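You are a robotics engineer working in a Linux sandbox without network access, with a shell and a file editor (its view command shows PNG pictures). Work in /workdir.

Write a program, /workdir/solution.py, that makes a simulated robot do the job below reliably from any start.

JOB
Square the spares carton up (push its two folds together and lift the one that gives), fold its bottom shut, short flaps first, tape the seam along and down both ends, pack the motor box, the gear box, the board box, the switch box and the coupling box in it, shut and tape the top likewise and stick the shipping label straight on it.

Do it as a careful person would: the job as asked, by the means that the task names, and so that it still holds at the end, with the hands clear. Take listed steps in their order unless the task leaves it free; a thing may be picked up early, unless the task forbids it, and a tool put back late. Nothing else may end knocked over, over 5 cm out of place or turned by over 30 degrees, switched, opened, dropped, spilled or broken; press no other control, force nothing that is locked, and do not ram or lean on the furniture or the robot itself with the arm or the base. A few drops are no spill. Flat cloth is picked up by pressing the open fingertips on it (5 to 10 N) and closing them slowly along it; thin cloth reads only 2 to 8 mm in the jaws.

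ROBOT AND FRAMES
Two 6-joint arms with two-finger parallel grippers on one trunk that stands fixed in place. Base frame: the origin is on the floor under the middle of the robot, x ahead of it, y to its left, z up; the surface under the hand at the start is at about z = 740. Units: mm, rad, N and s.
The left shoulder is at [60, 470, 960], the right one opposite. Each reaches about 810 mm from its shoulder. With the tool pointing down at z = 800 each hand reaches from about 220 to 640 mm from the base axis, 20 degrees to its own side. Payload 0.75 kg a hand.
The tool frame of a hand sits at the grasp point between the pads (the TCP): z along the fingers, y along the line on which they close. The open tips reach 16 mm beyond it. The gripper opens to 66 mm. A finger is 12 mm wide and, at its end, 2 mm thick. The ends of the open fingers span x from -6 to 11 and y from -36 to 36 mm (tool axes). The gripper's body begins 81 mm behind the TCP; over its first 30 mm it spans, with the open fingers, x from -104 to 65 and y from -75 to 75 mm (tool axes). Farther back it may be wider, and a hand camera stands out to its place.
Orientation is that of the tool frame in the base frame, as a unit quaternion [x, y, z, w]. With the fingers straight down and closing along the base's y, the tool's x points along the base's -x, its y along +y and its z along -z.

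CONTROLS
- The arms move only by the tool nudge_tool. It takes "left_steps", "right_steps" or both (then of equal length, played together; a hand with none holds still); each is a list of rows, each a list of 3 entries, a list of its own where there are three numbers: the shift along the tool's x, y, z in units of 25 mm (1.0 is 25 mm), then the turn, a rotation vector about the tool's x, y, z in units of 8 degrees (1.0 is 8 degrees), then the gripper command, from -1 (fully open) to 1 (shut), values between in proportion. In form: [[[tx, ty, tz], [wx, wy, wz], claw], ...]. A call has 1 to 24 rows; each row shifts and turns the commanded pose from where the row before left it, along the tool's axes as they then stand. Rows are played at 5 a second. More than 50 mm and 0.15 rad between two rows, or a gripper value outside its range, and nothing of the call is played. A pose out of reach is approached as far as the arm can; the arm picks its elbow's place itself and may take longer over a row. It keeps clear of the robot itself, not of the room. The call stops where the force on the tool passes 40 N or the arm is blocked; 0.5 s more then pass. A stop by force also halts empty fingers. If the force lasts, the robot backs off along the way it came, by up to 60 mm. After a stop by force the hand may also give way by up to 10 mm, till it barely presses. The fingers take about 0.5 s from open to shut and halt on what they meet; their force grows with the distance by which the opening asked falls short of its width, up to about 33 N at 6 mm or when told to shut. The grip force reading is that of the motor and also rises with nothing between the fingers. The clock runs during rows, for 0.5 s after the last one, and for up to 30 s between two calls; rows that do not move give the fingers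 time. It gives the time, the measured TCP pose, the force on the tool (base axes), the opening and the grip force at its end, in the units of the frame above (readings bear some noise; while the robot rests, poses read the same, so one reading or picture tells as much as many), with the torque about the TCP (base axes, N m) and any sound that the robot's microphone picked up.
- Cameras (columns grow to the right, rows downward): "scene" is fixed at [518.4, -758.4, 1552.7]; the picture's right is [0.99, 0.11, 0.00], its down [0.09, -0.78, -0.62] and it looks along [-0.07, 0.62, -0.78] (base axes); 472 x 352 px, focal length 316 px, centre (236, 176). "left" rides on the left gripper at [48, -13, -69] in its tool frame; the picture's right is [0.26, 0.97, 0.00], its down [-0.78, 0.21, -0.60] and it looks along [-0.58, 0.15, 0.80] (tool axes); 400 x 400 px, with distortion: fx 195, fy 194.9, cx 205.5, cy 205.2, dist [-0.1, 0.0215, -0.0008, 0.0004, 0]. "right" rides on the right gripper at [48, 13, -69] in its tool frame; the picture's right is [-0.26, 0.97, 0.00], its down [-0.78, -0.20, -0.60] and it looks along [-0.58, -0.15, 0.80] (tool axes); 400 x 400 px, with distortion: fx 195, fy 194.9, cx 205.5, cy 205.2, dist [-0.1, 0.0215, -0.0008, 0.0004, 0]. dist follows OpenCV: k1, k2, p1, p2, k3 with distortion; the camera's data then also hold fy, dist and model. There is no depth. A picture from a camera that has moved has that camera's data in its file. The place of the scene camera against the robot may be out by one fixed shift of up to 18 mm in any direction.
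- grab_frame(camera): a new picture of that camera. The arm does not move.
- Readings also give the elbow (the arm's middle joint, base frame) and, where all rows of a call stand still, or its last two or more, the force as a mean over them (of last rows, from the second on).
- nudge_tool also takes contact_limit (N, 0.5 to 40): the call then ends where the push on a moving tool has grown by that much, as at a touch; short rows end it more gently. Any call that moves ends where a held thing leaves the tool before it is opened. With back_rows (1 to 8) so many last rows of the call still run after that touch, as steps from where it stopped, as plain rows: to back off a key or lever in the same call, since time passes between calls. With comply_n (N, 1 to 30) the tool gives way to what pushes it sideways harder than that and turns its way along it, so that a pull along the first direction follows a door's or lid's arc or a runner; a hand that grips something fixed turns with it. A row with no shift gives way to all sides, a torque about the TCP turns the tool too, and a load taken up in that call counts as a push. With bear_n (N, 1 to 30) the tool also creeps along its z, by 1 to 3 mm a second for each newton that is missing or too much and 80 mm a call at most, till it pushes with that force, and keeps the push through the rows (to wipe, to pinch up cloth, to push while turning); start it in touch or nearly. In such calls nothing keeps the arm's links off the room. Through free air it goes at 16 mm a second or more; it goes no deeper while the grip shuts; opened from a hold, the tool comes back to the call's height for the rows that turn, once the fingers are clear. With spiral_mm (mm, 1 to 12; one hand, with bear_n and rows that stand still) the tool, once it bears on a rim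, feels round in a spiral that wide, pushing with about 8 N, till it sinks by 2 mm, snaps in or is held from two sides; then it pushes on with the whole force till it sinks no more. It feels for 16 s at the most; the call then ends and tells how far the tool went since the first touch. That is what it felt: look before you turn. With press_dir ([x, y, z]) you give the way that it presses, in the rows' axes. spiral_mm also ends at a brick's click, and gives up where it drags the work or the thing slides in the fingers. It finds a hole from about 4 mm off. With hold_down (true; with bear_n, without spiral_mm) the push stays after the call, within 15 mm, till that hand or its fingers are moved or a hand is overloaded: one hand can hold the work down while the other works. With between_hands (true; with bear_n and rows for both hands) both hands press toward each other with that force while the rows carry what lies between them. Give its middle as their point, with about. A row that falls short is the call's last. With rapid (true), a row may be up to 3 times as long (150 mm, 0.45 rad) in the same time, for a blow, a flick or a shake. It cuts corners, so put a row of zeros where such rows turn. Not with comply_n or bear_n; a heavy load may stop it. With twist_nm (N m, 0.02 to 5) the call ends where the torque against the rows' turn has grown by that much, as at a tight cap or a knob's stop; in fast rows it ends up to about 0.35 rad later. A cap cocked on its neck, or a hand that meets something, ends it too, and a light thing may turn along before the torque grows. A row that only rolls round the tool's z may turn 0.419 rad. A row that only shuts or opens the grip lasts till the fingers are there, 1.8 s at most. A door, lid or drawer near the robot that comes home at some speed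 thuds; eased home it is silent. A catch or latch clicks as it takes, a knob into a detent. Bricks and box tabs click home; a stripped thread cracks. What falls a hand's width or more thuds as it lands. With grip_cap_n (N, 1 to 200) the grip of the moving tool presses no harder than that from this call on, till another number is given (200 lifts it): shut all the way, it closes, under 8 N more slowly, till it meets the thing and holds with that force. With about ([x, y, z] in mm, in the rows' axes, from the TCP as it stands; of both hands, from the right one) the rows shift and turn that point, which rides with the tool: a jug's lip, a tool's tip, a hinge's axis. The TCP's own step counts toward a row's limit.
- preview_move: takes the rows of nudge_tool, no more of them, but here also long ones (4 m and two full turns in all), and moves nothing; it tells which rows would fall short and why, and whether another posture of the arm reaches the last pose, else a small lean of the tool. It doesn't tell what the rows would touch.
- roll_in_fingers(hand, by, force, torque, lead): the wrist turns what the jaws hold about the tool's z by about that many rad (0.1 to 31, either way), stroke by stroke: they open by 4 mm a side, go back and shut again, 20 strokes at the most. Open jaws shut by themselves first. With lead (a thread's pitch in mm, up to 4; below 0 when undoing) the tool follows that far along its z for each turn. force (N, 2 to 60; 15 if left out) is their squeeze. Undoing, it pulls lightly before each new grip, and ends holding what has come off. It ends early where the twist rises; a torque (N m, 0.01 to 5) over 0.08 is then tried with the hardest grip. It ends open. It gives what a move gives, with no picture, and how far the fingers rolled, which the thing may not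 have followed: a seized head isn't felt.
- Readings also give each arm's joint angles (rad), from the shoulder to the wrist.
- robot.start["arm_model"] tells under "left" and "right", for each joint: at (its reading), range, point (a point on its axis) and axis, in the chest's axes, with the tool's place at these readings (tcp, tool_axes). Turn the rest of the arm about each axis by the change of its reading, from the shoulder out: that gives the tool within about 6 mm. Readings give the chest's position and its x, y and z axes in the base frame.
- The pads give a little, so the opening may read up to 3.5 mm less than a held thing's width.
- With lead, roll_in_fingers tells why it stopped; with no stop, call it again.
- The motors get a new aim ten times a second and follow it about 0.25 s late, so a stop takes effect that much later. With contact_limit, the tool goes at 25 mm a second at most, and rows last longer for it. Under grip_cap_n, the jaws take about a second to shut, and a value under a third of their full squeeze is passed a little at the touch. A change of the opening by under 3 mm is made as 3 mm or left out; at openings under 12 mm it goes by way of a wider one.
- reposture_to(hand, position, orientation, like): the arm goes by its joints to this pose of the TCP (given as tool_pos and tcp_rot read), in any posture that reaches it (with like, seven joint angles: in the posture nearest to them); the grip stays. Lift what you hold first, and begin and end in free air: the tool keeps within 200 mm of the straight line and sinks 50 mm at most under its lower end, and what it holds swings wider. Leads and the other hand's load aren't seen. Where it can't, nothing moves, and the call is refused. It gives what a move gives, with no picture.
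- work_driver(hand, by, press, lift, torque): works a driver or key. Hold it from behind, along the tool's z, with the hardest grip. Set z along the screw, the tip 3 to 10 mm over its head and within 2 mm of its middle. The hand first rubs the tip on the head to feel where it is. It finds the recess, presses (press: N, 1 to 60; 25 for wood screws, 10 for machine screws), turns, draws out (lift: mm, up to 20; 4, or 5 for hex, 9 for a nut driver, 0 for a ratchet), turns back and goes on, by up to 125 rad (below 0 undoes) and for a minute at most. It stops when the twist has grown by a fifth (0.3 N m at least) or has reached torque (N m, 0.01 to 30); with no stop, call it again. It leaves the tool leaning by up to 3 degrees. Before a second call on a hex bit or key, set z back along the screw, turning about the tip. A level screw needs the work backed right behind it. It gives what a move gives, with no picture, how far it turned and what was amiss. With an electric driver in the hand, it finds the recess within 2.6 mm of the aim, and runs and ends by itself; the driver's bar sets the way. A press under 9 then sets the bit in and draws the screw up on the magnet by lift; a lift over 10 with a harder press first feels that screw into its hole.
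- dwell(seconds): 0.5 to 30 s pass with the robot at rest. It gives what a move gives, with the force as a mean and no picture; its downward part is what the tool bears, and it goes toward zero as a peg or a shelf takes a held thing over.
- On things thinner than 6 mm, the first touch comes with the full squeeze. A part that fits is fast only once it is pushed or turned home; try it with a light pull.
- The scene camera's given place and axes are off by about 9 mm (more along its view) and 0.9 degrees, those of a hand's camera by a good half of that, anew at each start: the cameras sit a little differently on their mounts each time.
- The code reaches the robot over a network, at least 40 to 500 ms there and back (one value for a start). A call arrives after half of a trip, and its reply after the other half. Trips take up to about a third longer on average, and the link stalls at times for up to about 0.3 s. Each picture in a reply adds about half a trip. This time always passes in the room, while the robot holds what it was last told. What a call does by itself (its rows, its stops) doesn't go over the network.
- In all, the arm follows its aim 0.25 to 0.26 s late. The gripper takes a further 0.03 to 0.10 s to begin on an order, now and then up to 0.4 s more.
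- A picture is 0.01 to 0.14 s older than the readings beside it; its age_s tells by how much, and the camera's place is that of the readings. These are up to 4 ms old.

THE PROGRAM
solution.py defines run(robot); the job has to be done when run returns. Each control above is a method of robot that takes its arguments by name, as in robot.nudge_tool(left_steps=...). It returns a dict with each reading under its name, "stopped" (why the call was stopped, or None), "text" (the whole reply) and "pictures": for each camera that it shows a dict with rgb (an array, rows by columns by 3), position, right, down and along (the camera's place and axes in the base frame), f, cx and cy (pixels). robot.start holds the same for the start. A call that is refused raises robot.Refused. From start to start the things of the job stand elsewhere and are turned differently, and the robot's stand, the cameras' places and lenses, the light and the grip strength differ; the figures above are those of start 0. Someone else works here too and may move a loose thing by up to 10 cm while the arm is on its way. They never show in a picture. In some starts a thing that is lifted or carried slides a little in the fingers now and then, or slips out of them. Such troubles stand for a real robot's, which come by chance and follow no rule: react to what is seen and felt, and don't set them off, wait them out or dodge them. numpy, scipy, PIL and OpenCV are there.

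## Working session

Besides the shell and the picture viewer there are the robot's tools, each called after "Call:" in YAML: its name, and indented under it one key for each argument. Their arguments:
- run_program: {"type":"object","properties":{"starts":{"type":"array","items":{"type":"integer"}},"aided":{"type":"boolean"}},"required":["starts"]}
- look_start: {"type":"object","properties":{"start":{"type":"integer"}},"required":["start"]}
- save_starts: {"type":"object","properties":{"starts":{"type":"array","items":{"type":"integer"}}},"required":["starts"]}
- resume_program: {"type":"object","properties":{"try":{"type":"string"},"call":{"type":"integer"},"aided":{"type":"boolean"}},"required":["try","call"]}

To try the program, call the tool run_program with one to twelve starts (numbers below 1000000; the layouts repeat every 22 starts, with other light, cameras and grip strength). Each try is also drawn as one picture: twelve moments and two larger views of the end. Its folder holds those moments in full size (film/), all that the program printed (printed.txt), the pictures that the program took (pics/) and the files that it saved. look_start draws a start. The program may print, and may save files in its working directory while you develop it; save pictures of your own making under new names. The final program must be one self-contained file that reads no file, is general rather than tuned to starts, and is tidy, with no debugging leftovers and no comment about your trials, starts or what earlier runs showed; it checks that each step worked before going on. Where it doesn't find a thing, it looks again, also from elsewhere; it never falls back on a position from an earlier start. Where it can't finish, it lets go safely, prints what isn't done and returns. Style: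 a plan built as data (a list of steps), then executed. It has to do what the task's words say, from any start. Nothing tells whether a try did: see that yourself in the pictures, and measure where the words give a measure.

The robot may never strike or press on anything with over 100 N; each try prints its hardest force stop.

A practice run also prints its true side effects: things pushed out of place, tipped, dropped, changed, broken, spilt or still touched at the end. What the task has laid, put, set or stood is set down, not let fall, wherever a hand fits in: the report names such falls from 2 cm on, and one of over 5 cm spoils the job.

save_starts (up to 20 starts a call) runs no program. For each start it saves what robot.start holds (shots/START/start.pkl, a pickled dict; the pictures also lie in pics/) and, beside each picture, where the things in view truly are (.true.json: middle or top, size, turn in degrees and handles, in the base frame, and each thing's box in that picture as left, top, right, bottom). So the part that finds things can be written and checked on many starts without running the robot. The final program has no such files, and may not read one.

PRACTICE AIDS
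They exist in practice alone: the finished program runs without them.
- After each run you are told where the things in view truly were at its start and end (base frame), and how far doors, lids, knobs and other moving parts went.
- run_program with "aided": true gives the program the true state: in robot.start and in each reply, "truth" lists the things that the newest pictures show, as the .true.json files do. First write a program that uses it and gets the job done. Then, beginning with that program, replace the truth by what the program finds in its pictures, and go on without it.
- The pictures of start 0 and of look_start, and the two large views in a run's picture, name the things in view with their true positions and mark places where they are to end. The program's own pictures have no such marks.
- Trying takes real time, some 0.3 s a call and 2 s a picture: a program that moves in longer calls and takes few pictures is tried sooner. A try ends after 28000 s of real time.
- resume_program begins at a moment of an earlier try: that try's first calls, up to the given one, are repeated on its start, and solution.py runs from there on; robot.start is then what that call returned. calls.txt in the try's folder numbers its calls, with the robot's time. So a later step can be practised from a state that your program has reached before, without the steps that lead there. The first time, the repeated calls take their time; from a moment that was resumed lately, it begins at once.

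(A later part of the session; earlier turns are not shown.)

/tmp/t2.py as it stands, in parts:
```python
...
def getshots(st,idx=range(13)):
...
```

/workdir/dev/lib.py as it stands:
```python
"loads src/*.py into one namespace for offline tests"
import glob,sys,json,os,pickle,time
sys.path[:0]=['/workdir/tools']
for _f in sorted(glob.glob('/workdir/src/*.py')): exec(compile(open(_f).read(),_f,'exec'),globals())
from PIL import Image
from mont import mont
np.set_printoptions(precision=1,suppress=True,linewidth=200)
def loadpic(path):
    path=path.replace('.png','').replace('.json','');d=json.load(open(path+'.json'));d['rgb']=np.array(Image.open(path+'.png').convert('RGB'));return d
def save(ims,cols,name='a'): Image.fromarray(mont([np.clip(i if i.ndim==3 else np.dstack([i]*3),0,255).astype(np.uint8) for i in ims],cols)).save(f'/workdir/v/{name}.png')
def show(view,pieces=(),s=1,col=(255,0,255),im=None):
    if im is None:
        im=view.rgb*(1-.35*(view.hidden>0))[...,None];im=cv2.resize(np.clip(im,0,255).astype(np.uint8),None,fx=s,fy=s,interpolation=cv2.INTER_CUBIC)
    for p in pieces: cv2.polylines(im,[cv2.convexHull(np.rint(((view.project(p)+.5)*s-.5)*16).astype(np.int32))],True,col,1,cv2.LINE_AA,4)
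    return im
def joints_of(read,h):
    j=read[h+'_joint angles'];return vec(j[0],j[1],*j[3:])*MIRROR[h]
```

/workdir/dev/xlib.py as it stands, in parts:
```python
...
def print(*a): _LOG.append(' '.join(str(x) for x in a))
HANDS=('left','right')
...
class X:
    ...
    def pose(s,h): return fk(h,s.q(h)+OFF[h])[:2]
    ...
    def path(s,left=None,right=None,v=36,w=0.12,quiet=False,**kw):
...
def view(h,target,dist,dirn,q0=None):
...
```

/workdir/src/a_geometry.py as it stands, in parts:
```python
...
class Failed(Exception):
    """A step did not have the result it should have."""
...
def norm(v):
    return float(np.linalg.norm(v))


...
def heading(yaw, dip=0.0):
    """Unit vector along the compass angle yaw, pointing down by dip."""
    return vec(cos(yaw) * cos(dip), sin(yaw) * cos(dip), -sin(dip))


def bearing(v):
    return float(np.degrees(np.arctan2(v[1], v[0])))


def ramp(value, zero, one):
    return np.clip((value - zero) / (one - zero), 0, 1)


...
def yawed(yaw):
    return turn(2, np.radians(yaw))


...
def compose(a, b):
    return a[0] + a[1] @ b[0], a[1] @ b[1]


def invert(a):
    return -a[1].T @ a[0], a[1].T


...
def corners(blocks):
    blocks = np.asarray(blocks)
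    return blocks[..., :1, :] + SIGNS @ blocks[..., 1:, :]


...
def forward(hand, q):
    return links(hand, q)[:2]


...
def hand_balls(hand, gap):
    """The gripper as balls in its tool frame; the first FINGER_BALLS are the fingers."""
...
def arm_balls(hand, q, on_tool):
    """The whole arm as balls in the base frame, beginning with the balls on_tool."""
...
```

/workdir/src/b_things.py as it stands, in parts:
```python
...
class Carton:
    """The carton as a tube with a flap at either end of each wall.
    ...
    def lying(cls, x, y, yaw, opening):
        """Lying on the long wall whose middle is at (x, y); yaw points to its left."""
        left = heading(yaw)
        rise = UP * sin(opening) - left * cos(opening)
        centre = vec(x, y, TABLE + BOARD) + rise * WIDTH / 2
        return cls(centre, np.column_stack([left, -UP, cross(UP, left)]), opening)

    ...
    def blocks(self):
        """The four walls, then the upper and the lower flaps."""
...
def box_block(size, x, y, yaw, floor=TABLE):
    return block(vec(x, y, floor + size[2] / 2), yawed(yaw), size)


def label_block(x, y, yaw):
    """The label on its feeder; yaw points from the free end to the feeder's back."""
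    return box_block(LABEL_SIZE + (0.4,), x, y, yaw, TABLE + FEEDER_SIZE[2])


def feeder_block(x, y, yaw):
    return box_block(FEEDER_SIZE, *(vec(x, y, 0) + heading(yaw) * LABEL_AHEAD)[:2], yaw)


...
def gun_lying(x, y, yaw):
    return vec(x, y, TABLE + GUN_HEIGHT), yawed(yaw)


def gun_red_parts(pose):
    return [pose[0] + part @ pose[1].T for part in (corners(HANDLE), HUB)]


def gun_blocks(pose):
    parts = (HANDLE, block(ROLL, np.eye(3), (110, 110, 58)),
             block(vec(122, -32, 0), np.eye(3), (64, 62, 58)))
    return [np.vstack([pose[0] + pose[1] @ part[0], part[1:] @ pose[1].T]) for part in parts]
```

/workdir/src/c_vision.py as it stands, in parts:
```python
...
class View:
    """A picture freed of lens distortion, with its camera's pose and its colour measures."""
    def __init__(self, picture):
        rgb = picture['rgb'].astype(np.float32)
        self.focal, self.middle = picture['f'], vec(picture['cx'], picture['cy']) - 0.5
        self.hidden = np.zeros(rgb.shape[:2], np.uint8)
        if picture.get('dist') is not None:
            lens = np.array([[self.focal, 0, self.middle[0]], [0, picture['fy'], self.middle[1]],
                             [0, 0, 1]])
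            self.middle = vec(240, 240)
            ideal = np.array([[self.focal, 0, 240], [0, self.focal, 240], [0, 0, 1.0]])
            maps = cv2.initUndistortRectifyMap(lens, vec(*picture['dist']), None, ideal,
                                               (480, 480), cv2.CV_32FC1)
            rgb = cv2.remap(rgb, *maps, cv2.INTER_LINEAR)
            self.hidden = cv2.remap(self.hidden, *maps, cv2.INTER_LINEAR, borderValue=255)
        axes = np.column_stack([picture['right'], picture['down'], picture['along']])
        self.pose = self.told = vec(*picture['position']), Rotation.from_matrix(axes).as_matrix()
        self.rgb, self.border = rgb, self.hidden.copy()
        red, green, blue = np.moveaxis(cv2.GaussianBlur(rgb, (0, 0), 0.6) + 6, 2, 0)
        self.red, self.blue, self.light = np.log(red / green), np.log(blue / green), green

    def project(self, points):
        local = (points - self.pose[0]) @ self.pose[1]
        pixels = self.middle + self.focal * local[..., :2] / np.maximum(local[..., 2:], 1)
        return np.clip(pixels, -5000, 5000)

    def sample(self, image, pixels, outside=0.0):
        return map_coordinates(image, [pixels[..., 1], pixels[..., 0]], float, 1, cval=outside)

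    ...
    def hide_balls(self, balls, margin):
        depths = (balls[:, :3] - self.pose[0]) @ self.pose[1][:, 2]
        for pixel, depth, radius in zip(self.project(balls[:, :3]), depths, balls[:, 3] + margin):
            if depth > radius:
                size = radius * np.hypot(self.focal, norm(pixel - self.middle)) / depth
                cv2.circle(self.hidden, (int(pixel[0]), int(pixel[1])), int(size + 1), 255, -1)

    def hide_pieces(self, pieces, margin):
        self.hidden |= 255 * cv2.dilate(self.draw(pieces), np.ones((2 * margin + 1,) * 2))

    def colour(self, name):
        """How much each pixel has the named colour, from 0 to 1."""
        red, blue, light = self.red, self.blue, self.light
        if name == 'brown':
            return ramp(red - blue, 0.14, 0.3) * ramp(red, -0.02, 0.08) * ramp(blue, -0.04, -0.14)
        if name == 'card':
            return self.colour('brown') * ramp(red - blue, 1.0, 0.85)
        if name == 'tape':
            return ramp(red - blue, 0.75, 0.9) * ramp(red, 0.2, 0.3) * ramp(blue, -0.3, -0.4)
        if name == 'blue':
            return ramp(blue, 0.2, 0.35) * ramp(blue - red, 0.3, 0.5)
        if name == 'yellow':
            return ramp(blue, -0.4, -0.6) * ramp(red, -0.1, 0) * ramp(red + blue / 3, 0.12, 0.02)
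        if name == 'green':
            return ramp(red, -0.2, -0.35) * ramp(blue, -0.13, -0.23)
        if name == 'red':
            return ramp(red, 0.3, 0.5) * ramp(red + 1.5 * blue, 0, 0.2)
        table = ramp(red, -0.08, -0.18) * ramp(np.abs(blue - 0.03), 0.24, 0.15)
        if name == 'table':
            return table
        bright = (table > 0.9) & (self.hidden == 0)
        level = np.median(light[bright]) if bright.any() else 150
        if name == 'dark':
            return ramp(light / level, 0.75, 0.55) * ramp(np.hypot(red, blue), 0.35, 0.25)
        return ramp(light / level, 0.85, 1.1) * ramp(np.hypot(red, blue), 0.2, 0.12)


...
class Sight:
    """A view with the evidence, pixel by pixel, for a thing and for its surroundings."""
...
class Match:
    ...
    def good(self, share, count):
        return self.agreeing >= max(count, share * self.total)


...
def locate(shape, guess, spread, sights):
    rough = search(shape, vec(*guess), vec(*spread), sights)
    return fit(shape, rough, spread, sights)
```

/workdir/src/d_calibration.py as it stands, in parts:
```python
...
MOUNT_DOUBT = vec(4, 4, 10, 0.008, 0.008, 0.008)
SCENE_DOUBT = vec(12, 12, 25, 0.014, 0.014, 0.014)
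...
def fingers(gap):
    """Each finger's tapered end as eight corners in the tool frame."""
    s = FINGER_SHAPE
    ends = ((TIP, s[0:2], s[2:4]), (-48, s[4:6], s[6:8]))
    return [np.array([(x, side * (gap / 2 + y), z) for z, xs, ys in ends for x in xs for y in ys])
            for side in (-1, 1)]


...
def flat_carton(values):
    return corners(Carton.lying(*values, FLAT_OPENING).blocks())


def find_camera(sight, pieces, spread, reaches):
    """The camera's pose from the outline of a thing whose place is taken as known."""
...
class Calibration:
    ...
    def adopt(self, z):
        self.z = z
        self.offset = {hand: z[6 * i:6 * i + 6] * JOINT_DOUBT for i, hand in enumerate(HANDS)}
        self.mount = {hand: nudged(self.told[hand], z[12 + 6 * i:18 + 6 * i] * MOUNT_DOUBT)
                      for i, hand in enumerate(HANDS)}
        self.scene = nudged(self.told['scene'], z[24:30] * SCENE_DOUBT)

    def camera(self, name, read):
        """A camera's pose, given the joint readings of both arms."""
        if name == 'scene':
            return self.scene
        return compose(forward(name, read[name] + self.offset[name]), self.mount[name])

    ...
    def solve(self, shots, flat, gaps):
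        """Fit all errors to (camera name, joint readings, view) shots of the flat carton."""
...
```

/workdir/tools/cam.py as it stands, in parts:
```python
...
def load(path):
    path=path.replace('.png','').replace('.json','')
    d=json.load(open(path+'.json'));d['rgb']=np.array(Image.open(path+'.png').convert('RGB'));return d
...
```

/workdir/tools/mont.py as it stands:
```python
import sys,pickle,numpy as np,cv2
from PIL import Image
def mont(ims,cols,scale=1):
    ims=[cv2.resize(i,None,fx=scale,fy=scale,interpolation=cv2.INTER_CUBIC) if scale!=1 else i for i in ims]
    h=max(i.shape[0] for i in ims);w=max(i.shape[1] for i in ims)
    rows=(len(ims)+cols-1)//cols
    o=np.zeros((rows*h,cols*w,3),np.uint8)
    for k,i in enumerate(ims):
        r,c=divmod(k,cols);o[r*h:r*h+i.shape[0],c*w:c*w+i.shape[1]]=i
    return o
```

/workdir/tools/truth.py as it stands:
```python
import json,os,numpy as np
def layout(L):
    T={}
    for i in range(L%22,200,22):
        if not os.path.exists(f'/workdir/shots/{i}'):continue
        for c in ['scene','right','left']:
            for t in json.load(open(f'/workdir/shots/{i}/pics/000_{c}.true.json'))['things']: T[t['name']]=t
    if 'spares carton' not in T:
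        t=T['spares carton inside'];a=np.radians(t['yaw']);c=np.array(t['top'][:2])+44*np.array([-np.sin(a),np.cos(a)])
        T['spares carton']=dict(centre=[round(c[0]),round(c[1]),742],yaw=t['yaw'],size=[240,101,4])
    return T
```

View /workdir/v/a.png

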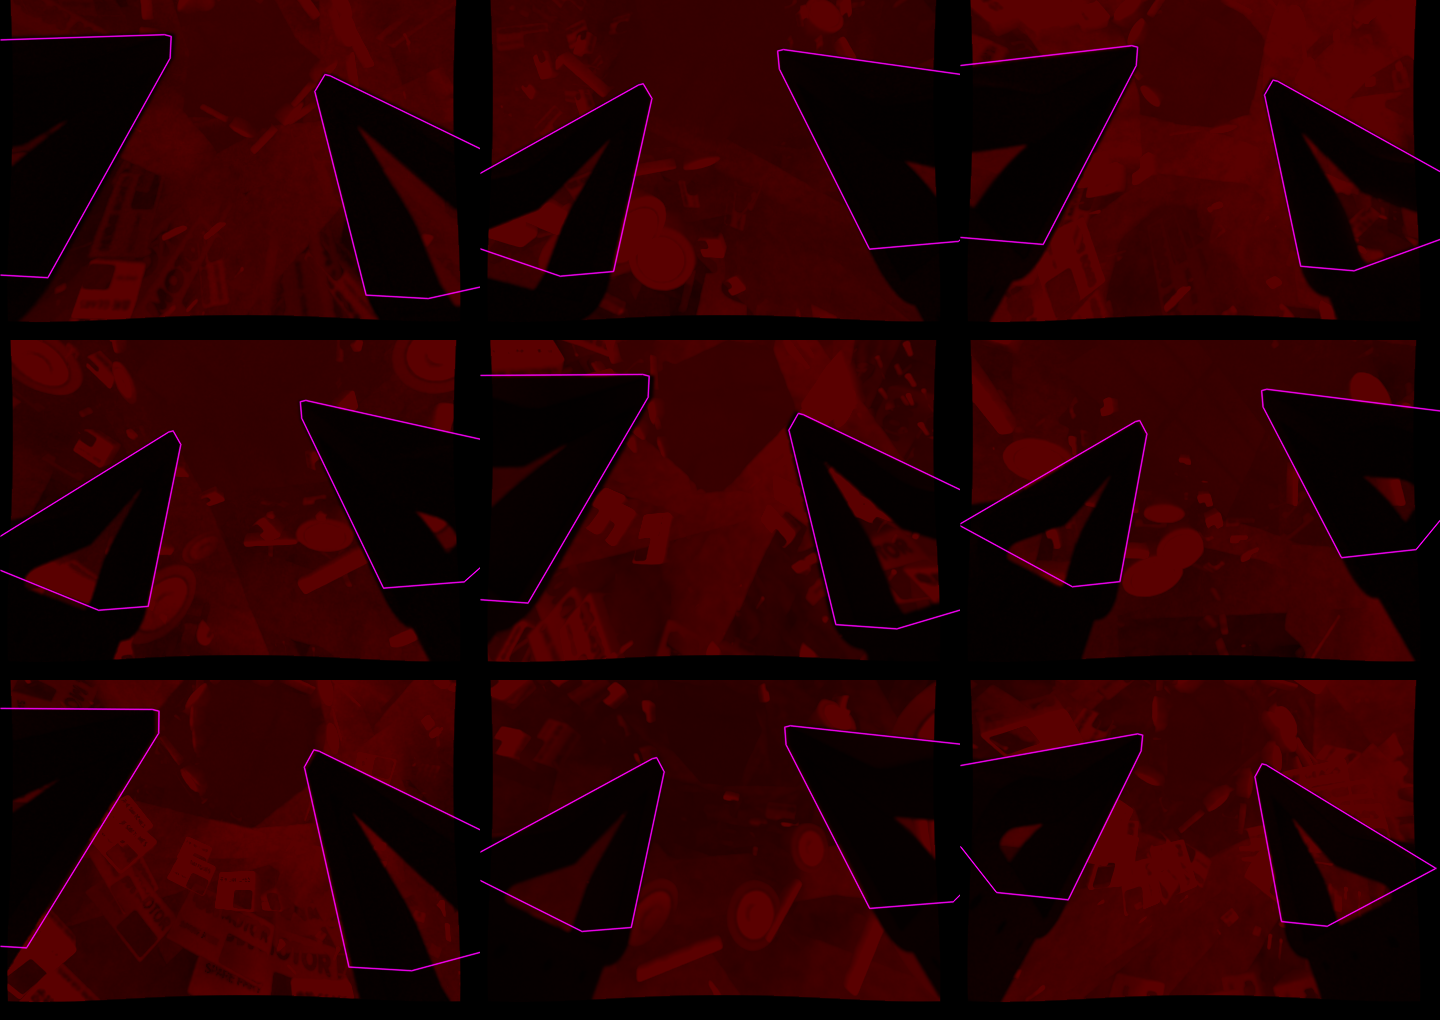

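```bash
cd /workdir && cat > /tmp/t4.py <<'E'
import sys;sys.path[:0]=['/workdir/dev','/tmp']
from t2 import *
import lib
S=pickle.load(open('/tmp/fing.pkl','rb'));P0=[s.view.pose for s in S]
def shape(s): lib.FINGER_SHAPE=s;return fingers(66)
x=vec(-1.2,8.1,-0.2,2.4,-25.3,21.9,6.7,27.9)
for it in range(6):
    D=[]
    for s,p in zip(S,P0):
        s.view.pose=p;pose,m=find_camera(s,shape(x),vec(.5,.5,.7,.002,.002,.002),(8,4,3,2));s.view.pose=pose;D.append(np.r_[m.values*[1,1,1,57,57,57],m.agreeing/m.total])
    M=fit(shape,x,[2,2,1,1,8,8,8,8],S,(4,3,2));x=M.values;D=np.array(D)
    print(x,M.agreeing,M.total,'mean',D[::2].mean(0),D[1::2].mean(0),'sd',D.std(0).round(2).tolist())
E
python3 /tmp/t4.py
```

```text
[ -1.7   8.2   0.    2.1 -24.9  21.6   6.5  28.8] 3798 4891 mean [-0.3  0.2 -0.7 -0.   0.1 -0.   0.8] [ 0.   0.  -0.2 -0.  -0.1  0.1  0.8] sd [0.45, 0.73, 2.29, 0.06, 0.09, 0.22, 0.06]
[ -1.7   8.3  -0.    2.  -24.9  21.5   6.4  29.1] 3804 4891 mean [-0.2  0.2 -0.6 -0.   0.  -0.   0.8] [-0.   0.  -0.2 -0.  -0.1  0.1  0.8] sd [0.43, 0.75, 2.31, 0.05, 0.07, 0.23, 0.05]
[ -1.6   8.3  -0.    2.  -24.8  21.5   6.4  29.3] 3808 4892 mean [-0.2  0.2 -0.6 -0.   0.  -0.   0.8] [-0.1  0.  -0.1 -0.  -0.   0.   0.8] sd [0.43, 0.74, 2.3, 0.06, 0.07, 0.23, 0.05]
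[ -1.6   8.3  -0.    2.  -24.8  21.4   6.4  29.4] 3810 4892 mean [-0.2  0.2 -0.6 -0.   0.   0.   0.8] [-0.1 -0.  -0.1  0.  -0.   0.   0.8] sd [0.42, 0.74, 2.3, 0.06, 0.07, 0.23, 0.05]
[ -1.6   8.3  -0.1   2.  -24.8  21.4   6.4  29.5] 3814 4896 mean [-0.2  0.1 -0.5 -0.   0.   0.   0.8] [-0.1 -0.  -0.   0.  -0.   0.   0.8] sd [0.42, 0.74, 2.31, 0.06, 0.07, 0.23, 0.05]
[ -1.6   8.3  -0.1   2.  -24.8  21.4   6.3  29.5] 3812 4891 mean [-0.2  0.1 -0.5 -0.   0.   0.   0.8] [-0.1 -0.   0.   0.  -0.   0.   0.8] sd [0.42, 0.74, 2.31, 0.06, 0.07, 0.23, 0.05]
```

```bash
cd /workdir && sed -i 's/^FINGER_SHAPE = .*/FINGER_SHAPE = vec(-1.6, 8.3, 0, 2, -24.8, 21.4, 6.4, 29.4)/' src/d_calibration.py && cat > /tmp/t5.py <<'E'
import sys;sys.path[:0]=['/workdir/dev','/tmp']
from t2 import *
r=np.random.default_rng(0);E={}
for st in(0,2,5,10,12,15,16,21):
    cal,shots=getshots(st);T=layout(st)['spares carton'];true=vec(*T['centre'][:2],T['yaw']+180)
    flat=cal.solve(shots,true+vec(12,-10,2),{h:66 for h in HANDS})
    print(st,flat-true,*[np.degrees(cal.offset[h]) for h in HANDS],*[cal.z[12+6*i:15+6*i]*MOUNT_DOUBT[:3] for i in(0,1)],cal.z[24:27]*SCENE_DOUBT[:3])
    F=(vec(*flat[:2],0),yawed(flat[2]));tcp={}
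    for i,(n,read,v) in enumerate(shots):
        if n=='scene':continue
        p,m=find_camera(Sight.of(v,'card'),flat_carton(flat),vec(3,3,3,.01,.01,.01),(5,3,2))
        if m.good(.6,100): tcp[i]=compose(invert(F),compose(p,invert(cal.mount[n])))
    def ev(cal,flat,skip,key):
        F=(vec(*flat[:2],0),yawed(flat[2]))
        for i,t in tcp.items():
            if i in skip: continue
            n,read,v=shots[i];e=forward(n,read[n]+cal.offset[n])[0]-compose(F,t)[0];E.setdefault((key,n),[]).append(e)
    ev(cal,flat,[],13)
    for k in(3,4,6):
      for rep in range(2):
        idx=[0]+[int(i) for h in HANDS for i in r.choice([i for i,s in enumerate(shots) if s[0]==h],k,replace=False)]
        c2=copy.copy(cal);c2.adopt(np.zeros(30))
        try: f2=c2.solve([shots[i] for i in idx],true+vec(12,-10,2),{h:66 for h in HANDS})
        except Failed as e: print('   ',k,e);continue
        ev(c2,f2,idx,k)
for k,e in sorted(E.items()): e=np.array(e);print(k,len(e),'rms',np.sqrt((e**2).mean(0)),'mean',e.mean(0),'p95',np.percentile(np.abs(e),95,axis=0))
E
python3 /tmp/t5.py
```

```text
0 [1.9 1.5 0.6] [-0.1  0.4 -0.2  1.5  0.9  0.5] [ 0.6 -0.2  0.2 -1.1 -1.   1.3] [-3.3  1.  11. ] [ 3.  -2.3  3. ] [ 3.6 15.2 19.7]
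2 [ 1.1 -5.  -0.6] [-0.9  0.4 -1.2  1.3 -1.5 -0.1] [ 0.9  0.2 -0.3 -3.9  0.6 -0.7] [-0.9 -0.   0.2] [ 1.8 -6.6 -4.9] [-3.  14.3 -2.7]
5 [-0.8 -2.2 -0.5] [-2.6  1.  -0.8  7.5 -0.2  0.6] [ 0.4 -0.4  0.7 -2.1 -0.3  3.1] [-2.7  2.6  5.8] [-0.1  0.9 -5.9] [-8.4  0.8 -1.9]
10 [-4.1 -2.1 -0.5] [-0.6 -0.1 -0.1  1.   0.2  0.4] [-1.3  0.3 -0.3  2.8  2.1  0. ] [ 0.5  1.2 15.8] [ 2.3  1.9 -1.9] [-5.   2.3  5.4]
12 [5.6 1.  0.5] [ 0.8  0.1 -0.3 -1.1  0.9 -2. ] [-0.1  0.1 -0.2  0.3 -1.3 -3.4] [-1.4 -2.  -8.7] [-0.5  0.3  6.4] [-8.6  6.3 -9.2]
15 [-10.2   0.8  -0.2] [-0.5  0.5 -0.2  2.5  3.3 -0.2] [-0.5 -0.1 -0.1  1.7  3.2  1.2] [-0.8  4.4  4.8] [-2.6 -3.9 13.4] [ 21.1  11.1 -29.6]
16 [ 4.6 -2.  -0.1] [ 1.2 -0.4 -0.2 -3.7 -0.8 -1.6] [ 0.  -0.1  0.  -0.4 -1.1 -1.8] [-1.8  3.1  2.4] [-1.9 -1.1  4.9] [-1.9  0.9 16.4]
21 [-1.  -1.8 -0.1] [-1.   0.5 -0.5  3.2 -0.2 -1.9] [ 1.1  0.3 -0.5 -3.6  1.1 -2. ] [ -1.9  -1.7 -12.1] [-3.7 -0.2  0.3] [-0.3 14.3 -4.6]
(3, 'left') 147 rms [1.2 1.3 1. ] mean [0.2 0.1 0.2] p95 [2.2 2.3 2. ]
(3, 'right') 154 rms [1.  1.7 0.8] mean [-0.1 -0.6  0. ] p95 [1.7 3.5 1.6]
(4, 'left') 130 rms [1.1 1.2 1.1] mean [ 0.1  0.2 -0.1] p95 [2.  2.2 2.3]
(4, 'right') 138 rms [0.9 1.3 0.9] mean [ 0.2 -0.  -0.1] p95 [2.1 2.4 1.7]
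(6, 'left') 101 rms [0.8 1.1 1. ] mean [ 0.3  0.1 -0. ] p95 [1.5 2.1 2.4]
(6, 'right') 106 rms [0.9 1.  0.8] mean [-0.2 -0.3 -0.1] p95 [1.6 2.1 1.5]
(13, 'left') 96 rms [0.7 1.  0.9] mean [-0.   0.2  0.1] p95 [1.4 1.9 1.8]
(13, 'right') 101 rms [0.7 0.9 0.7] mean [ 0.  -0.1 -0. ] p95 [1.3 1.6 1.5]
```

```bash
cd /workdir && cat > src/e_survey.py <<'E'


# ------------------------------------------------------------------ survey

CELL = 5.0
GRID = np.stack(np.meshgrid(np.arange(150, 900, CELL), np.arange(-1200, 700, CELL),
                            indexing='ij'), axis=-1)


def top_view(views, colour, height):
    """Map of how much a colour is seen at each GRID cell, at a height over the table."""
    points = np.dstack([GRID, np.full(GRID.shape[:2], TABLE + height)])
    total, weight = np.zeros(GRID.shape[:2]), np.full(GRID.shape[:2], 0.02)
    for view in views:
        pixels, rays = view.project(points), view.pose[0] - points
        distance = np.linalg.norm(rays, axis=2)
        trust = np.maximum(rays[..., 2] / distance - 0.25, 0) * 500 / distance
        trust *= view.sample(view.hidden, pixels, 1) == 0
        total += trust * view.sample(view.colour(colour), pixels)
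        weight += trust
    return total / weight


def smooth(chart, width):
    return cv2.GaussianBlur(chart, (0, 0), width / CELL / 3)


def peak(chart):
    index = np.unravel_index(chart.argmax(), chart.shape)
    return GRID[index], chart[index]


def cells_near(blocks, distance):
    """Mask of the cells within a distance of the blocks' footprints."""
    mask = np.ones(GRID.shape[:2], np.uint8)
    for points in corners(blocks):
        cells = np.rint((points[:, :2] - GRID[0, 0]) / CELL).astype(np.int32)
        cv2.fillConvexPoly(mask, cv2.convexHull(cells[:, ::-1].copy()), 0)
    return cv2.distanceTransform(mask, cv2.DIST_L2, 5) * CELL <= distance


def cell_value(chart, points):
    index = (np.asarray(points)[..., :2] - GRID[0, 0]) / CELL
    return map_coordinates(chart, np.moveaxis(np.atleast_2d(index), -1, 0), float, 1)


def largest_patch(mask):
    _, labels, stats, _ = cv2.connectedComponentsWithStats(mask.astype(np.uint8))
    return labels == 1 + stats[1:, cv2.CC_STAT_AREA].argmax() if mask.any() else mask


def table_depth(bare):
    """How far each cell lies inside the table's edge (below 0: outside it)."""
    patch = largest_patch(cv2.morphologyEx((bare > 0.55).astype(np.uint8), cv2.MORPH_OPEN,
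                                           np.ones((3, 3))))
    if patch.sum() * CELL ** 2 < 1e5:
        raise Failed('the table is not in view')
    top = np.zeros(patch.shape, np.uint8)
    cv2.fillConvexPoly(top, cv2.convexHull(cv2.findNonZero(patch.astype(np.uint8))), 1)
    return (cv2.distanceTransform(top, cv2.DIST_L2, 5)
            - cv2.distanceTransform(1 - top, cv2.DIST_L2, 5)) * CELL


def best_views(views, point, count):
    """The views that show a point unhidden, from nearest and from most steeply above."""
    def merit(view):
        ray = view.pose[0] - point
        around = view.project(point + 35 * np.array([heading(a) for a in range(0, 360, 45)]))
        shown = (view.sample(view.hidden, around, 1) == 0).mean()
        return shown ** 3 * view.focal * ray[2] / (ray @ ray)
    return [view for view in sorted(views, key=merit, reverse=True)[:count] if merit(view) > 0.03]


def find_flat_carton(views):
    patch = largest_patch((top_view(views, 'card', 10) > 0.5) & (GRID[..., 0] < 720))
    if patch.sum() * CELL ** 2 < 2e4:
        raise Failed('no flat carton in view')
    guess = np.r_[GRID[patch].mean(0) + (0, WIDTH / 2), 90]
    match = locate(flat_carton, guess, (45, 45, 18), [Sight.of(view, 'card') for view in views])
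    if not match.good(0.4, 40):
        raise Failed('the flat carton does not show clearly')
    return match.values


def find_gun(views, allowed):
    """The lying tape gun's x, y and yaw, or None."""
    red = top_view(views, 'red', 50) * allowed
    ring = smooth(top_view(views, 'tape', 50), 130)
    hub, strength = peak(smooth(red, 60) * ring)
    views = best_views(views, vec(*hub, TABLE + 50), 2)
    if strength < 0.03 or not views:
        return None
    yaw = max(range(0, 360, 5), key=lambda a: cell_value(
        red, [hub - heading(a + 10)[:2] * r for r in range(80, 190, 10)]).sum())
    guess = np.r_[hub - (yawed(yaw) @ ROLL)[:2], yaw]
    match = locate(lambda v: gun_red_parts(gun_lying(*v)), guess, (10, 10, 6),
                   [Sight.of(view, 'red') for view in views])
    return match.values if match.good(0.5, 30) else None


def find_label(views, allowed):
    """The label's x, y and yaw on its feeder, or None."""
    dark = top_view(views, 'dark', 65) * allowed
    centre, strength = peak(smooth(top_view(views, 'white', FEEDER_SIZE[2]) * allowed, 70)
                            * smooth(dark, 150))
    views = best_views(views, vec(*centre, TABLE + FEEDER_SIZE[2]), 2)
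    if strength < 0.03 or not views:
        return None
    match = locate(lambda v: [corners(label_block(*v))], np.r_[centre, 0], (10, 10, 20),
                   [Sight.of(view, 'white') for view in views])
    return match.values if match.good(0.5, 25) else None


def find_leaflet(views, depth):
    """A block round the leaflet that stands at the back of the table, in a list."""
    white = (smooth(top_view(views, 'white', 0), 25) > 0.5) & (depth > -200) & (GRID[..., 0] > 550)
    patch = largest_patch(cv2.morphologyEx(white.astype(np.uint8), cv2.MORPH_OPEN, np.ones((9, 9))))
    if patch.sum() * CELL ** 2 < 1.5e4:
        return []
    centre, size, angle = cv2.minAreaRect(GRID[patch].astype(np.float32))
    return [box_block(size + (270,), *centre, angle)]


def box_sight(view, colour):
    inside = np.maximum(view.colour(colour), view.colour('white'))
    return Sight(view, inside, 1 - inside)


def find_box(name, views, allowed, any_way_up=False):
    """A box's block, or None."""
    colour, size = BOXES[name]
    chart = smooth(top_view(views, colour, size[2] * 0.8) * allowed, 40)
    chart *= ramp(smooth(top_view(views, 'table', 0), 200), 0, 0.35)
    sizes = [size] + any_way_up * [(size[0], size[2], size[1]), (size[1], size[2], size[0])]
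    for _ in range(3):
        centre, strength = peak(chart)
        near = best_views(views, vec(*centre, TABLE + size[2]), 2)
        if strength < 0.15 or not near:
            return None
        sights, found = [box_sight(view, colour) for view in near], []
        for s in sizes:
            match = locate(lambda v: [corners(box_block(s, *v))], np.r_[centre, 0], (9, 9, 60),
                           sights)
            if match.good(0.55, 18):
                found.append((match.agreeing / match.total, box_block(s, *match.values)))
        if found:
            return max(found, key=lambda f: f[0])[1]
        chart[np.linalg.norm(GRID - centre, axis=2) < 45] = 0
    return None
E
cat > /tmp/t6.py <<'E'
import sys;sys.path[:0]=['/workdir/dev','/tmp']
from t2 import *
def extra(cal,st,n,f):
    p=loadpic(f'runs/063_start{st}/{f}');v=View(p);read={h:joints_of(p['read'],h) for h in HANDS};v.pose=cal.camera(n,read);return n,read,v
def rehide(cal,n,read,v):
    v.hidden=v.border.copy()
    for h in HANDS:
        q=read[h]+cal.offset[h]
        if h!=n: v.hide_balls(arm_balls(h,q,hand_balls(h,66)),6)
        else: T=forward(h,q);v.hide_pieces([T[0]+np.vstack([f,f[4:]-[0,0,14]])@T[1].T for f in fingers(66)],5)
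ims=[];ALL={}
for st in(0,2,5,10,12,15,16,21):
    cal,shots=getshots(st,(0,3,6,9));L=layout(st);T=L['spares carton'];true=vec(*T['centre'][:2],T['yaw']+180)
    t=time.time();f0=find_flat_carton([shots[0][2]])
    flat=cal.solve(shots,f0,{h:66 for h in HANDS});shots+=[extra(cal,st,'left','s_boxes'),extra(cal,st,'right','s_gun')]
    for s in shots: rehide(cal,*s)
    views=[s[2] for s in shots];ALL[st]=(cal,shots,flat)
    G=compose((vec(*true[:2],0),yawed(true[2])),invert((vec(*flat[:2],0),yawed(flat[2]))));tr=lambda p:(G[0]+G[1]@vec(*p[:2],0))[:2]
    bare=top_view(views,'table',0);depth=table_depth(bare);allowed=(depth>10)&~cells_near(Carton.lying(*flat,2).blocks(),0)
    gun=find_gun(views,depth>0);lab=find_label(views,allowed);lf=find_leaflet(views,depth)
    gt=[t for t in json.load(open(f'runs/063_start{st}/s_gun.json'))['truth'] if 'gun' in t['name']][0]
    print(st,'f0',f0-true,'gun',None if gun is None else np.r_[tr(gun)-gt['centre'][:2],gun[2]+true[2]-flat[2]-gt['yaw']],'label',None if lab is None else np.r_[tr(lab)-L['shipping label']['centre'][:2],lab[2]+true[2]-flat[2]-L['shipping label']['yaw']-90],end=' ')
    B=lf+(gun_blocks(gun_lying(*gun)) if gun is not None else [])+([feeder_block(*lab),label_block(*lab)] if lab is not None else [])
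    allowed&=~cells_near(B,5)
    for n in BOXES:
        b=find_box(n,views,allowed)
        if b is None: print(n[:3],None,end=' ');continue
        B.append(b);print(n[:3],np.r_[tr(b[0])-L[n]['centre'][:2],(bearing(b[1])+true[2]-flat[2]-L[n]['yaw']+90)%180-90].round(0),end=' ')
    print('%.1fs'%(time.time()-t))
    im=np.dstack([top_view(views,'white',0)*255,bare*200,top_view(views,'dark',65)*255]);im[np.abs(depth)<=5]=(255,255,0);im=cv2.resize(im.astype(np.uint8),None,fx=2,fy=2,interpolation=cv2.INTER_NEAREST)
    for c in corners(B+list(Carton.lying(*flat,2).blocks()[:4])): cv2.polylines(im,[cv2.convexHull(((c[:,:2]-GRID[0,0])/CELL*2)[:,::-1].astype(np.int32))],True,(255,0,255),1)
    ims.append(im[::-1,::-1])
save(ims,2);pickle.dump(ALL,open('/tmp/all.pkl','wb'))
E
python3 /tmp/t6.py
```

```text
0 f0 [-5.5 18.9  0.3] gun [-5.  -1.8  1.2] label [ 0.7 -0.3 -0.4] mot [ 3.  6. -1.] gea [ 2.  1. -0.] boa [ 3. -0.  0.] swi [4. 6. 1.] cou [-1.  0. -1.] 15.5s
2 f0 [12.8  7.5 -1.1] gun None label [1.4 0.7 0.1] mot [1. 1. 2.] gea [ 2. -1. -1.] boa [-2. -1.  2.] swi [1. 1. 1.] cou None 16.6s
5 f0 [-14.1  -9.6   0.4] gun [1.  0.2 0.7] label [-1.5  2.2 -0.5] mot [-2. -0.  1.] gea [-3. -2. -0.] boa None swi [-2. -0.  0.] cou None 17.0s
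10 f0 [ -8.3 -41.   -0.1] gun [-1.9  1.   0.7] label [-1.3  0.9  0.3] mot [ 1.  1. -0.] gea [-1. -2. -0.] boa [-0. -3. -5.] swi [ 1.  2. -1.] cou [-2. -2.  1.] 11.8s
12 f0 [12.3  8.6  0.4] gun [-3.3  1.2  0.7] label [-2.6 -0.  -1.2] mot [-1.  1.  0.] gea [-0.  1.  0.] boa [ 1. -2.  0.] swi [   2. -969.  -54.] cou None 18.9s
15 f0 [16.4 -1.1  0.3] gun [0.6 2.9 0.4] label [-0.8  1.2 -0.1] mot None gea [-2.  0. -0.] boa [-0.  1.  0.] swi [1. 1. 0.] cou [-0.  0. -0.] 15.3s
16 f0 [ 13.1 -18.4  -0.4] gun None label [-1.7  2.   0.5] mot None gea [-2.  2.  1.] boa [ 0.  2. -1.] swi [-0.  1. -1.] cou None 16.2s
21 f0 [ 9.3  6.4 -0.4] gun [-1.3  0.5  0.1] label [-0.3 -1.5 -1.3] mot [ 0.  1. -1.] gea None boa [-0.  0. -1.] swi [0. 1. 0.] cou None 17.7s
```

View /workdir/v/a.png

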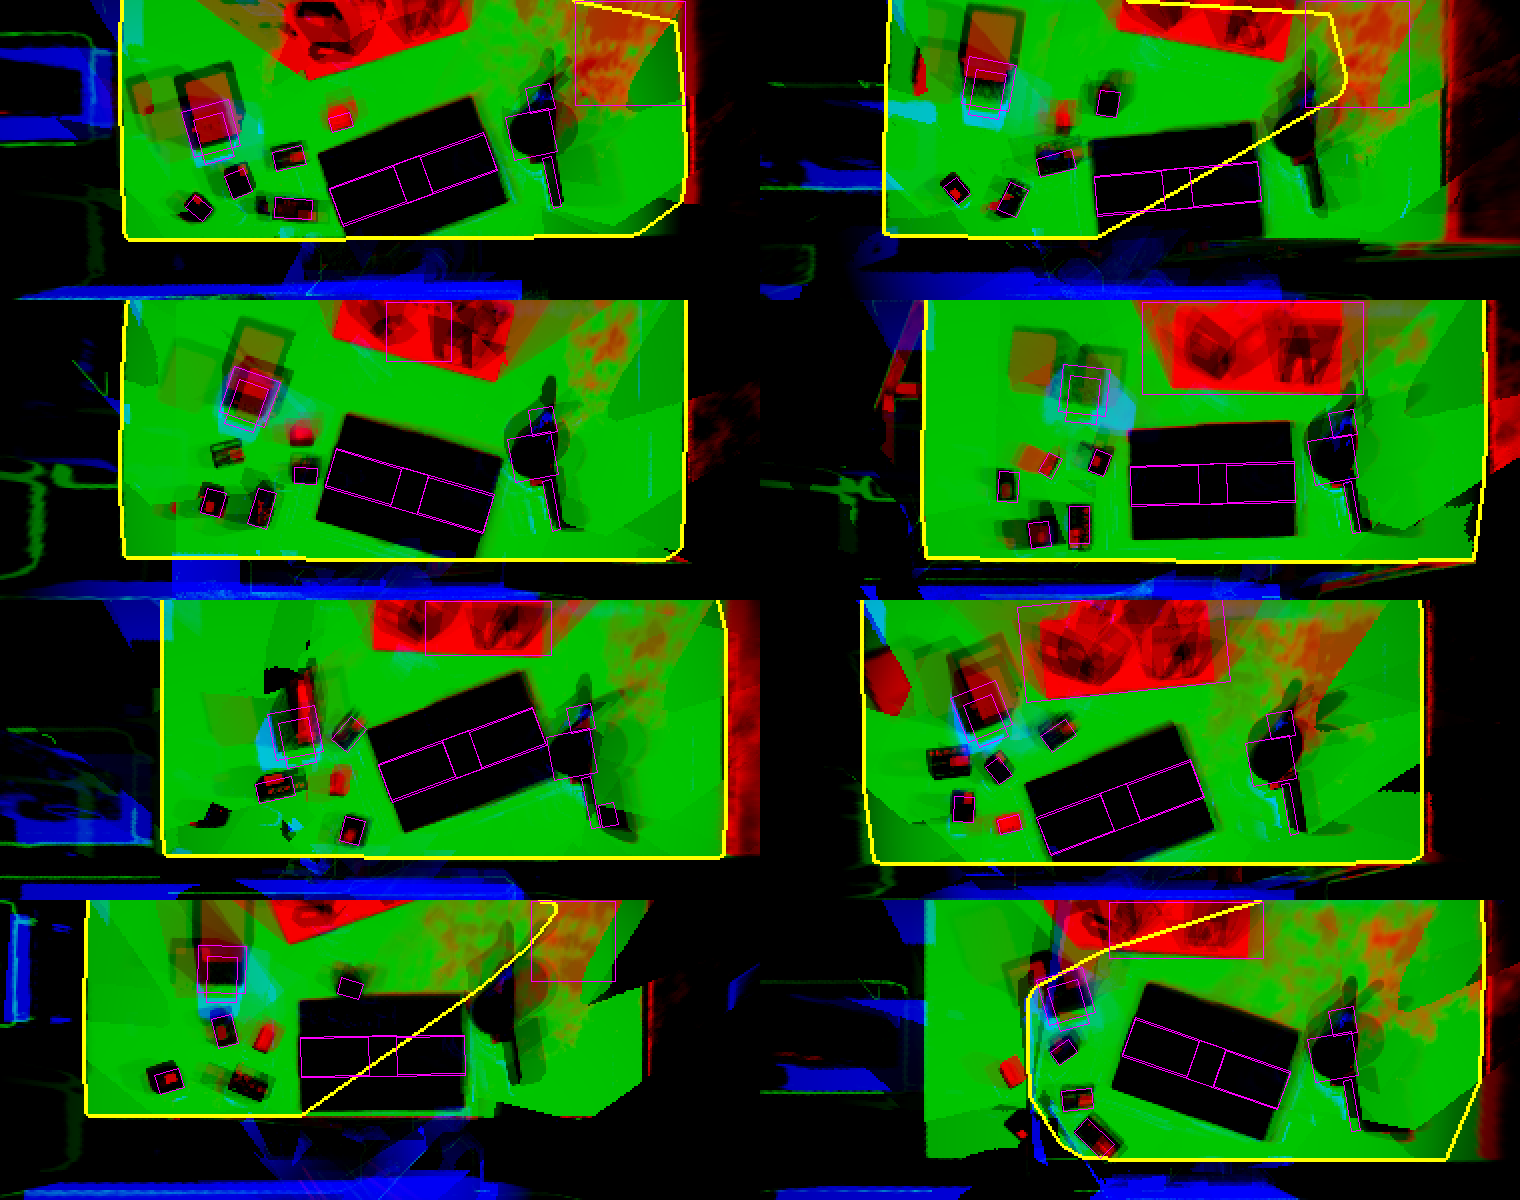

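```bash
cd /workdir && python3 - <<'E'
s=open('src/e_survey.py').read()
old=s[s.index("    points = np.dstack([GRID"):s.index("def smooth")]
new='''    total, weight = np.zeros(GRID.shape[:2]), np.full(GRID.shape[:2], 0.02)
    for view in views:
        rays = vec(*GRID[0, 0], TABLE + height) - view.pose[0]
        lens = np.array([[view.focal, 0, view.middle[0]], [0, view.focal, view.middle[1]],
                         [0, 0, 1]])
        warp = lens @ view.pose[1].T @ np.column_stack([(0, CELL, 0), (CELL, 0, 0), rays])
        shown, seen = (cv2.warpPerspective(image.astype(np.float32), warp, GRID.shape[1::-1],
                                           flags=cv2.INTER_LINEAR | cv2.WARP_INVERSE_MAP)
                       for image in (view.hidden == 0, view.colour(colour)))
        x, y = GRID[:, :1, 0] - view.pose[0][0], GRID[:1, :, 1] - view.pose[0][1]
        distance = np.sqrt(x * x + y * y + rays[2] ** 2)
        ahead = view.pose[1][0, 2] * x + view.pose[1][1, 2] * y + view.pose[1][2, 2] * rays[2] > 0
        trust = np.maximum(-rays[2] / distance - 0.25, 0) * 500 / distance * (shown > 0.99) * ahead
        total += trust * seen
        weight += trust
    return total / weight


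'''
s=s.replace(old,new)
old=s[s.index("    patch = largest_patch(cv2.morphologyEx((bare"):s.index("    if patch.sum() * CELL ** 2 < 1e5")]
s=s.replace(old,"    patch = cv2.morphologyEx((bare > 0.55).astype(np.uint8), cv2.MORPH_OPEN, np.ones((8, 8)))\n")
s=s.replace("cv2.findNonZero(patch.astype(np.uint8))","cv2.findNonZero(patch)")
old=s[s.index("def find_leaflet"):s.index("    if patch.sum() * CELL ** 2 < 1.5e4")]
s=s.replace(old,'''def find_leaflet(views, bare):
    """A block round the leaflet that stands at the back of the table, in a list."""
    white = (smooth(top_view(views, 'white', 0), 90) > 0.3) & (bare < 0.15) & (GRID[..., 0] > 550)
    patch = largest_patch(cv2.morphologyEx(white.astype(np.uint8), cv2.MORPH_OPEN, np.ones((9, 9))))
''')
s=s.replace("    chart *= ramp(smooth(top_view(views, 'table', 0), 200), 0, 0.35)\n","    chart *= ramp(smooth(top_view(views, 'table', size[2] / 2), 25), 0.7, 0.1)\n    chart *= ramp(smooth(top_view(views, 'table', 0), 200), 0, 0.35)\n")
open('src/e_survey.py','w').write(s)
s=open('src/c_vision.py').read()
s=s.replace('''    def colour(self, name):
        """How much each pixel has the named colour, from 0 to 1."""
        red''','''    def colour(self, name):
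        """How much each pixel has the named colour, from 0 to 1."""
        if name not in self.colours:
            self.colours[name] = self.measure(name)
        return self.colours[name]

    def measure(self, name):
        red''').replace("self.rgb, self.border = rgb, self.hidden.copy()","self.rgb, self.border, self.colours = rgb, self.hidden.copy(), {}")
open('src/c_vision.py','w').write(s)
E
sed -i 's/find_leaflet(views,depth)/find_leaflet(views,bare)/' /tmp/t6.py; python3 /tmp/t6.py; cat > /tmp/t7.py <<'E'
import sys;sys.path[:0]=['/workdir/dev','/tmp']
from t2 import *
ALL=pickle.load(open('/tmp/all.pkl','rb'));ims=[]
for st,(cal,shots,flat) in ALL.items():
    L=layout(st);T=L['spares carton'];true=vec(*T['centre'][:2],T['yaw']+180);G=invert(compose((vec(*true[:2],0),yawed(true[2])),invert((vec(*flat[:2],0),yawed(flat[2])))))
    for n in BOXES:
        c=G[0]+G[1]@vec(*L[n]['centre']);v=best_views([s[2] for s in shots],c,1)[0];u=v.project(c)
        cr=lambda im:cv2.resize(cv2.getRectSubPix(im.astype(np.float32),(70,70),tuple(u)),None,fx=2,fy=2)
        ims+=[cr(v.rgb),cr(np.dstack([v.colour(BOXES[n][0]),v.colour('table'),v.colour('white')])*255)]
save(ims,10)
E
python3 /tmp/t7.py
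```

```text
0 f0 [-4.6 19.3  0.3] gun [-5.  -1.8  1.2] label [ 0.7 -0.3 -0.4] mot [ 3.  5. -1.] gea [ 2.  1. -0.] boa [ 3. -0.  0.] swi [4. 6. 1.] cou [-1.  0. -1.] 13.1s
2 f0 [12.8  7.5 -1.1] gun [0.2 1.9 0.9] label [1.3 0.7 0.1] mot [-1.  2.  0.] gea [ 2. -0. -1.] boa [-1.  2.  1.] swi [0. 1. 1.] cou [-1.  1. -3.] 12.9s
5 f0 [-14.1  -9.6   0.3] gun [0.9 0.1 0.7] label [-1.4  2.3 -0.6] mot [-2. -0.  1.] gea [-3. -2. -0.] boa None swi [-2. -0.  0.] cou [2. 3. 2.] 13.6s
10 f0 [ -8.3 -41.   -0.1] gun [-1.9  1.   0.7] label [-1.3  0.9  0.3] mot [ 1.  1. -0.] gea [-1. -1. -0.] boa [ 0. -3. -5.] swi [ 1.  2. -1.] cou [-2. -2.  1.] 12.2s
12 f0 [12.3  8.6  0.4] gun [-3.3  1.2  0.7] label [-2.7  0.1 -1.2] mot [-1.  1.  0.] gea [-0.  1.  0.] boa [ 1. -1.  1.] swi [   1. -969.  -56.] cou None 16.5s
15 f0 [16.5 -1.1  0.3] gun [0.6 2.9 0.4] label [-0.8  1.2 -0.1] mot None gea [-2.  0. -0.] boa [-0.  1.  0.] swi [1. 1. 0.] cou [-0.  0. -0.] 15.9s
16 f0 [ 13.1 -18.4  -0.4] gun [-0.2  3.   0.5] label [-1.7  2.   0.5] mot None gea [-2.  2.  1.] boa [ 0.  2. -1.] swi [-0.  1. -1.] cou [-0.  0.  0.] 13.5s
21 f0 [ 9.3  6.4 -0.4] gun [-1.3  0.5  0.1] label [-1.2 -1.8 -1. ] mot [ 0.  1. -1.] gea [-0. -2. -2.] boa [-0.  0. -1.] swi [0. 1. 0.] cou [ 3.  1. -1.] 12.6s
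```

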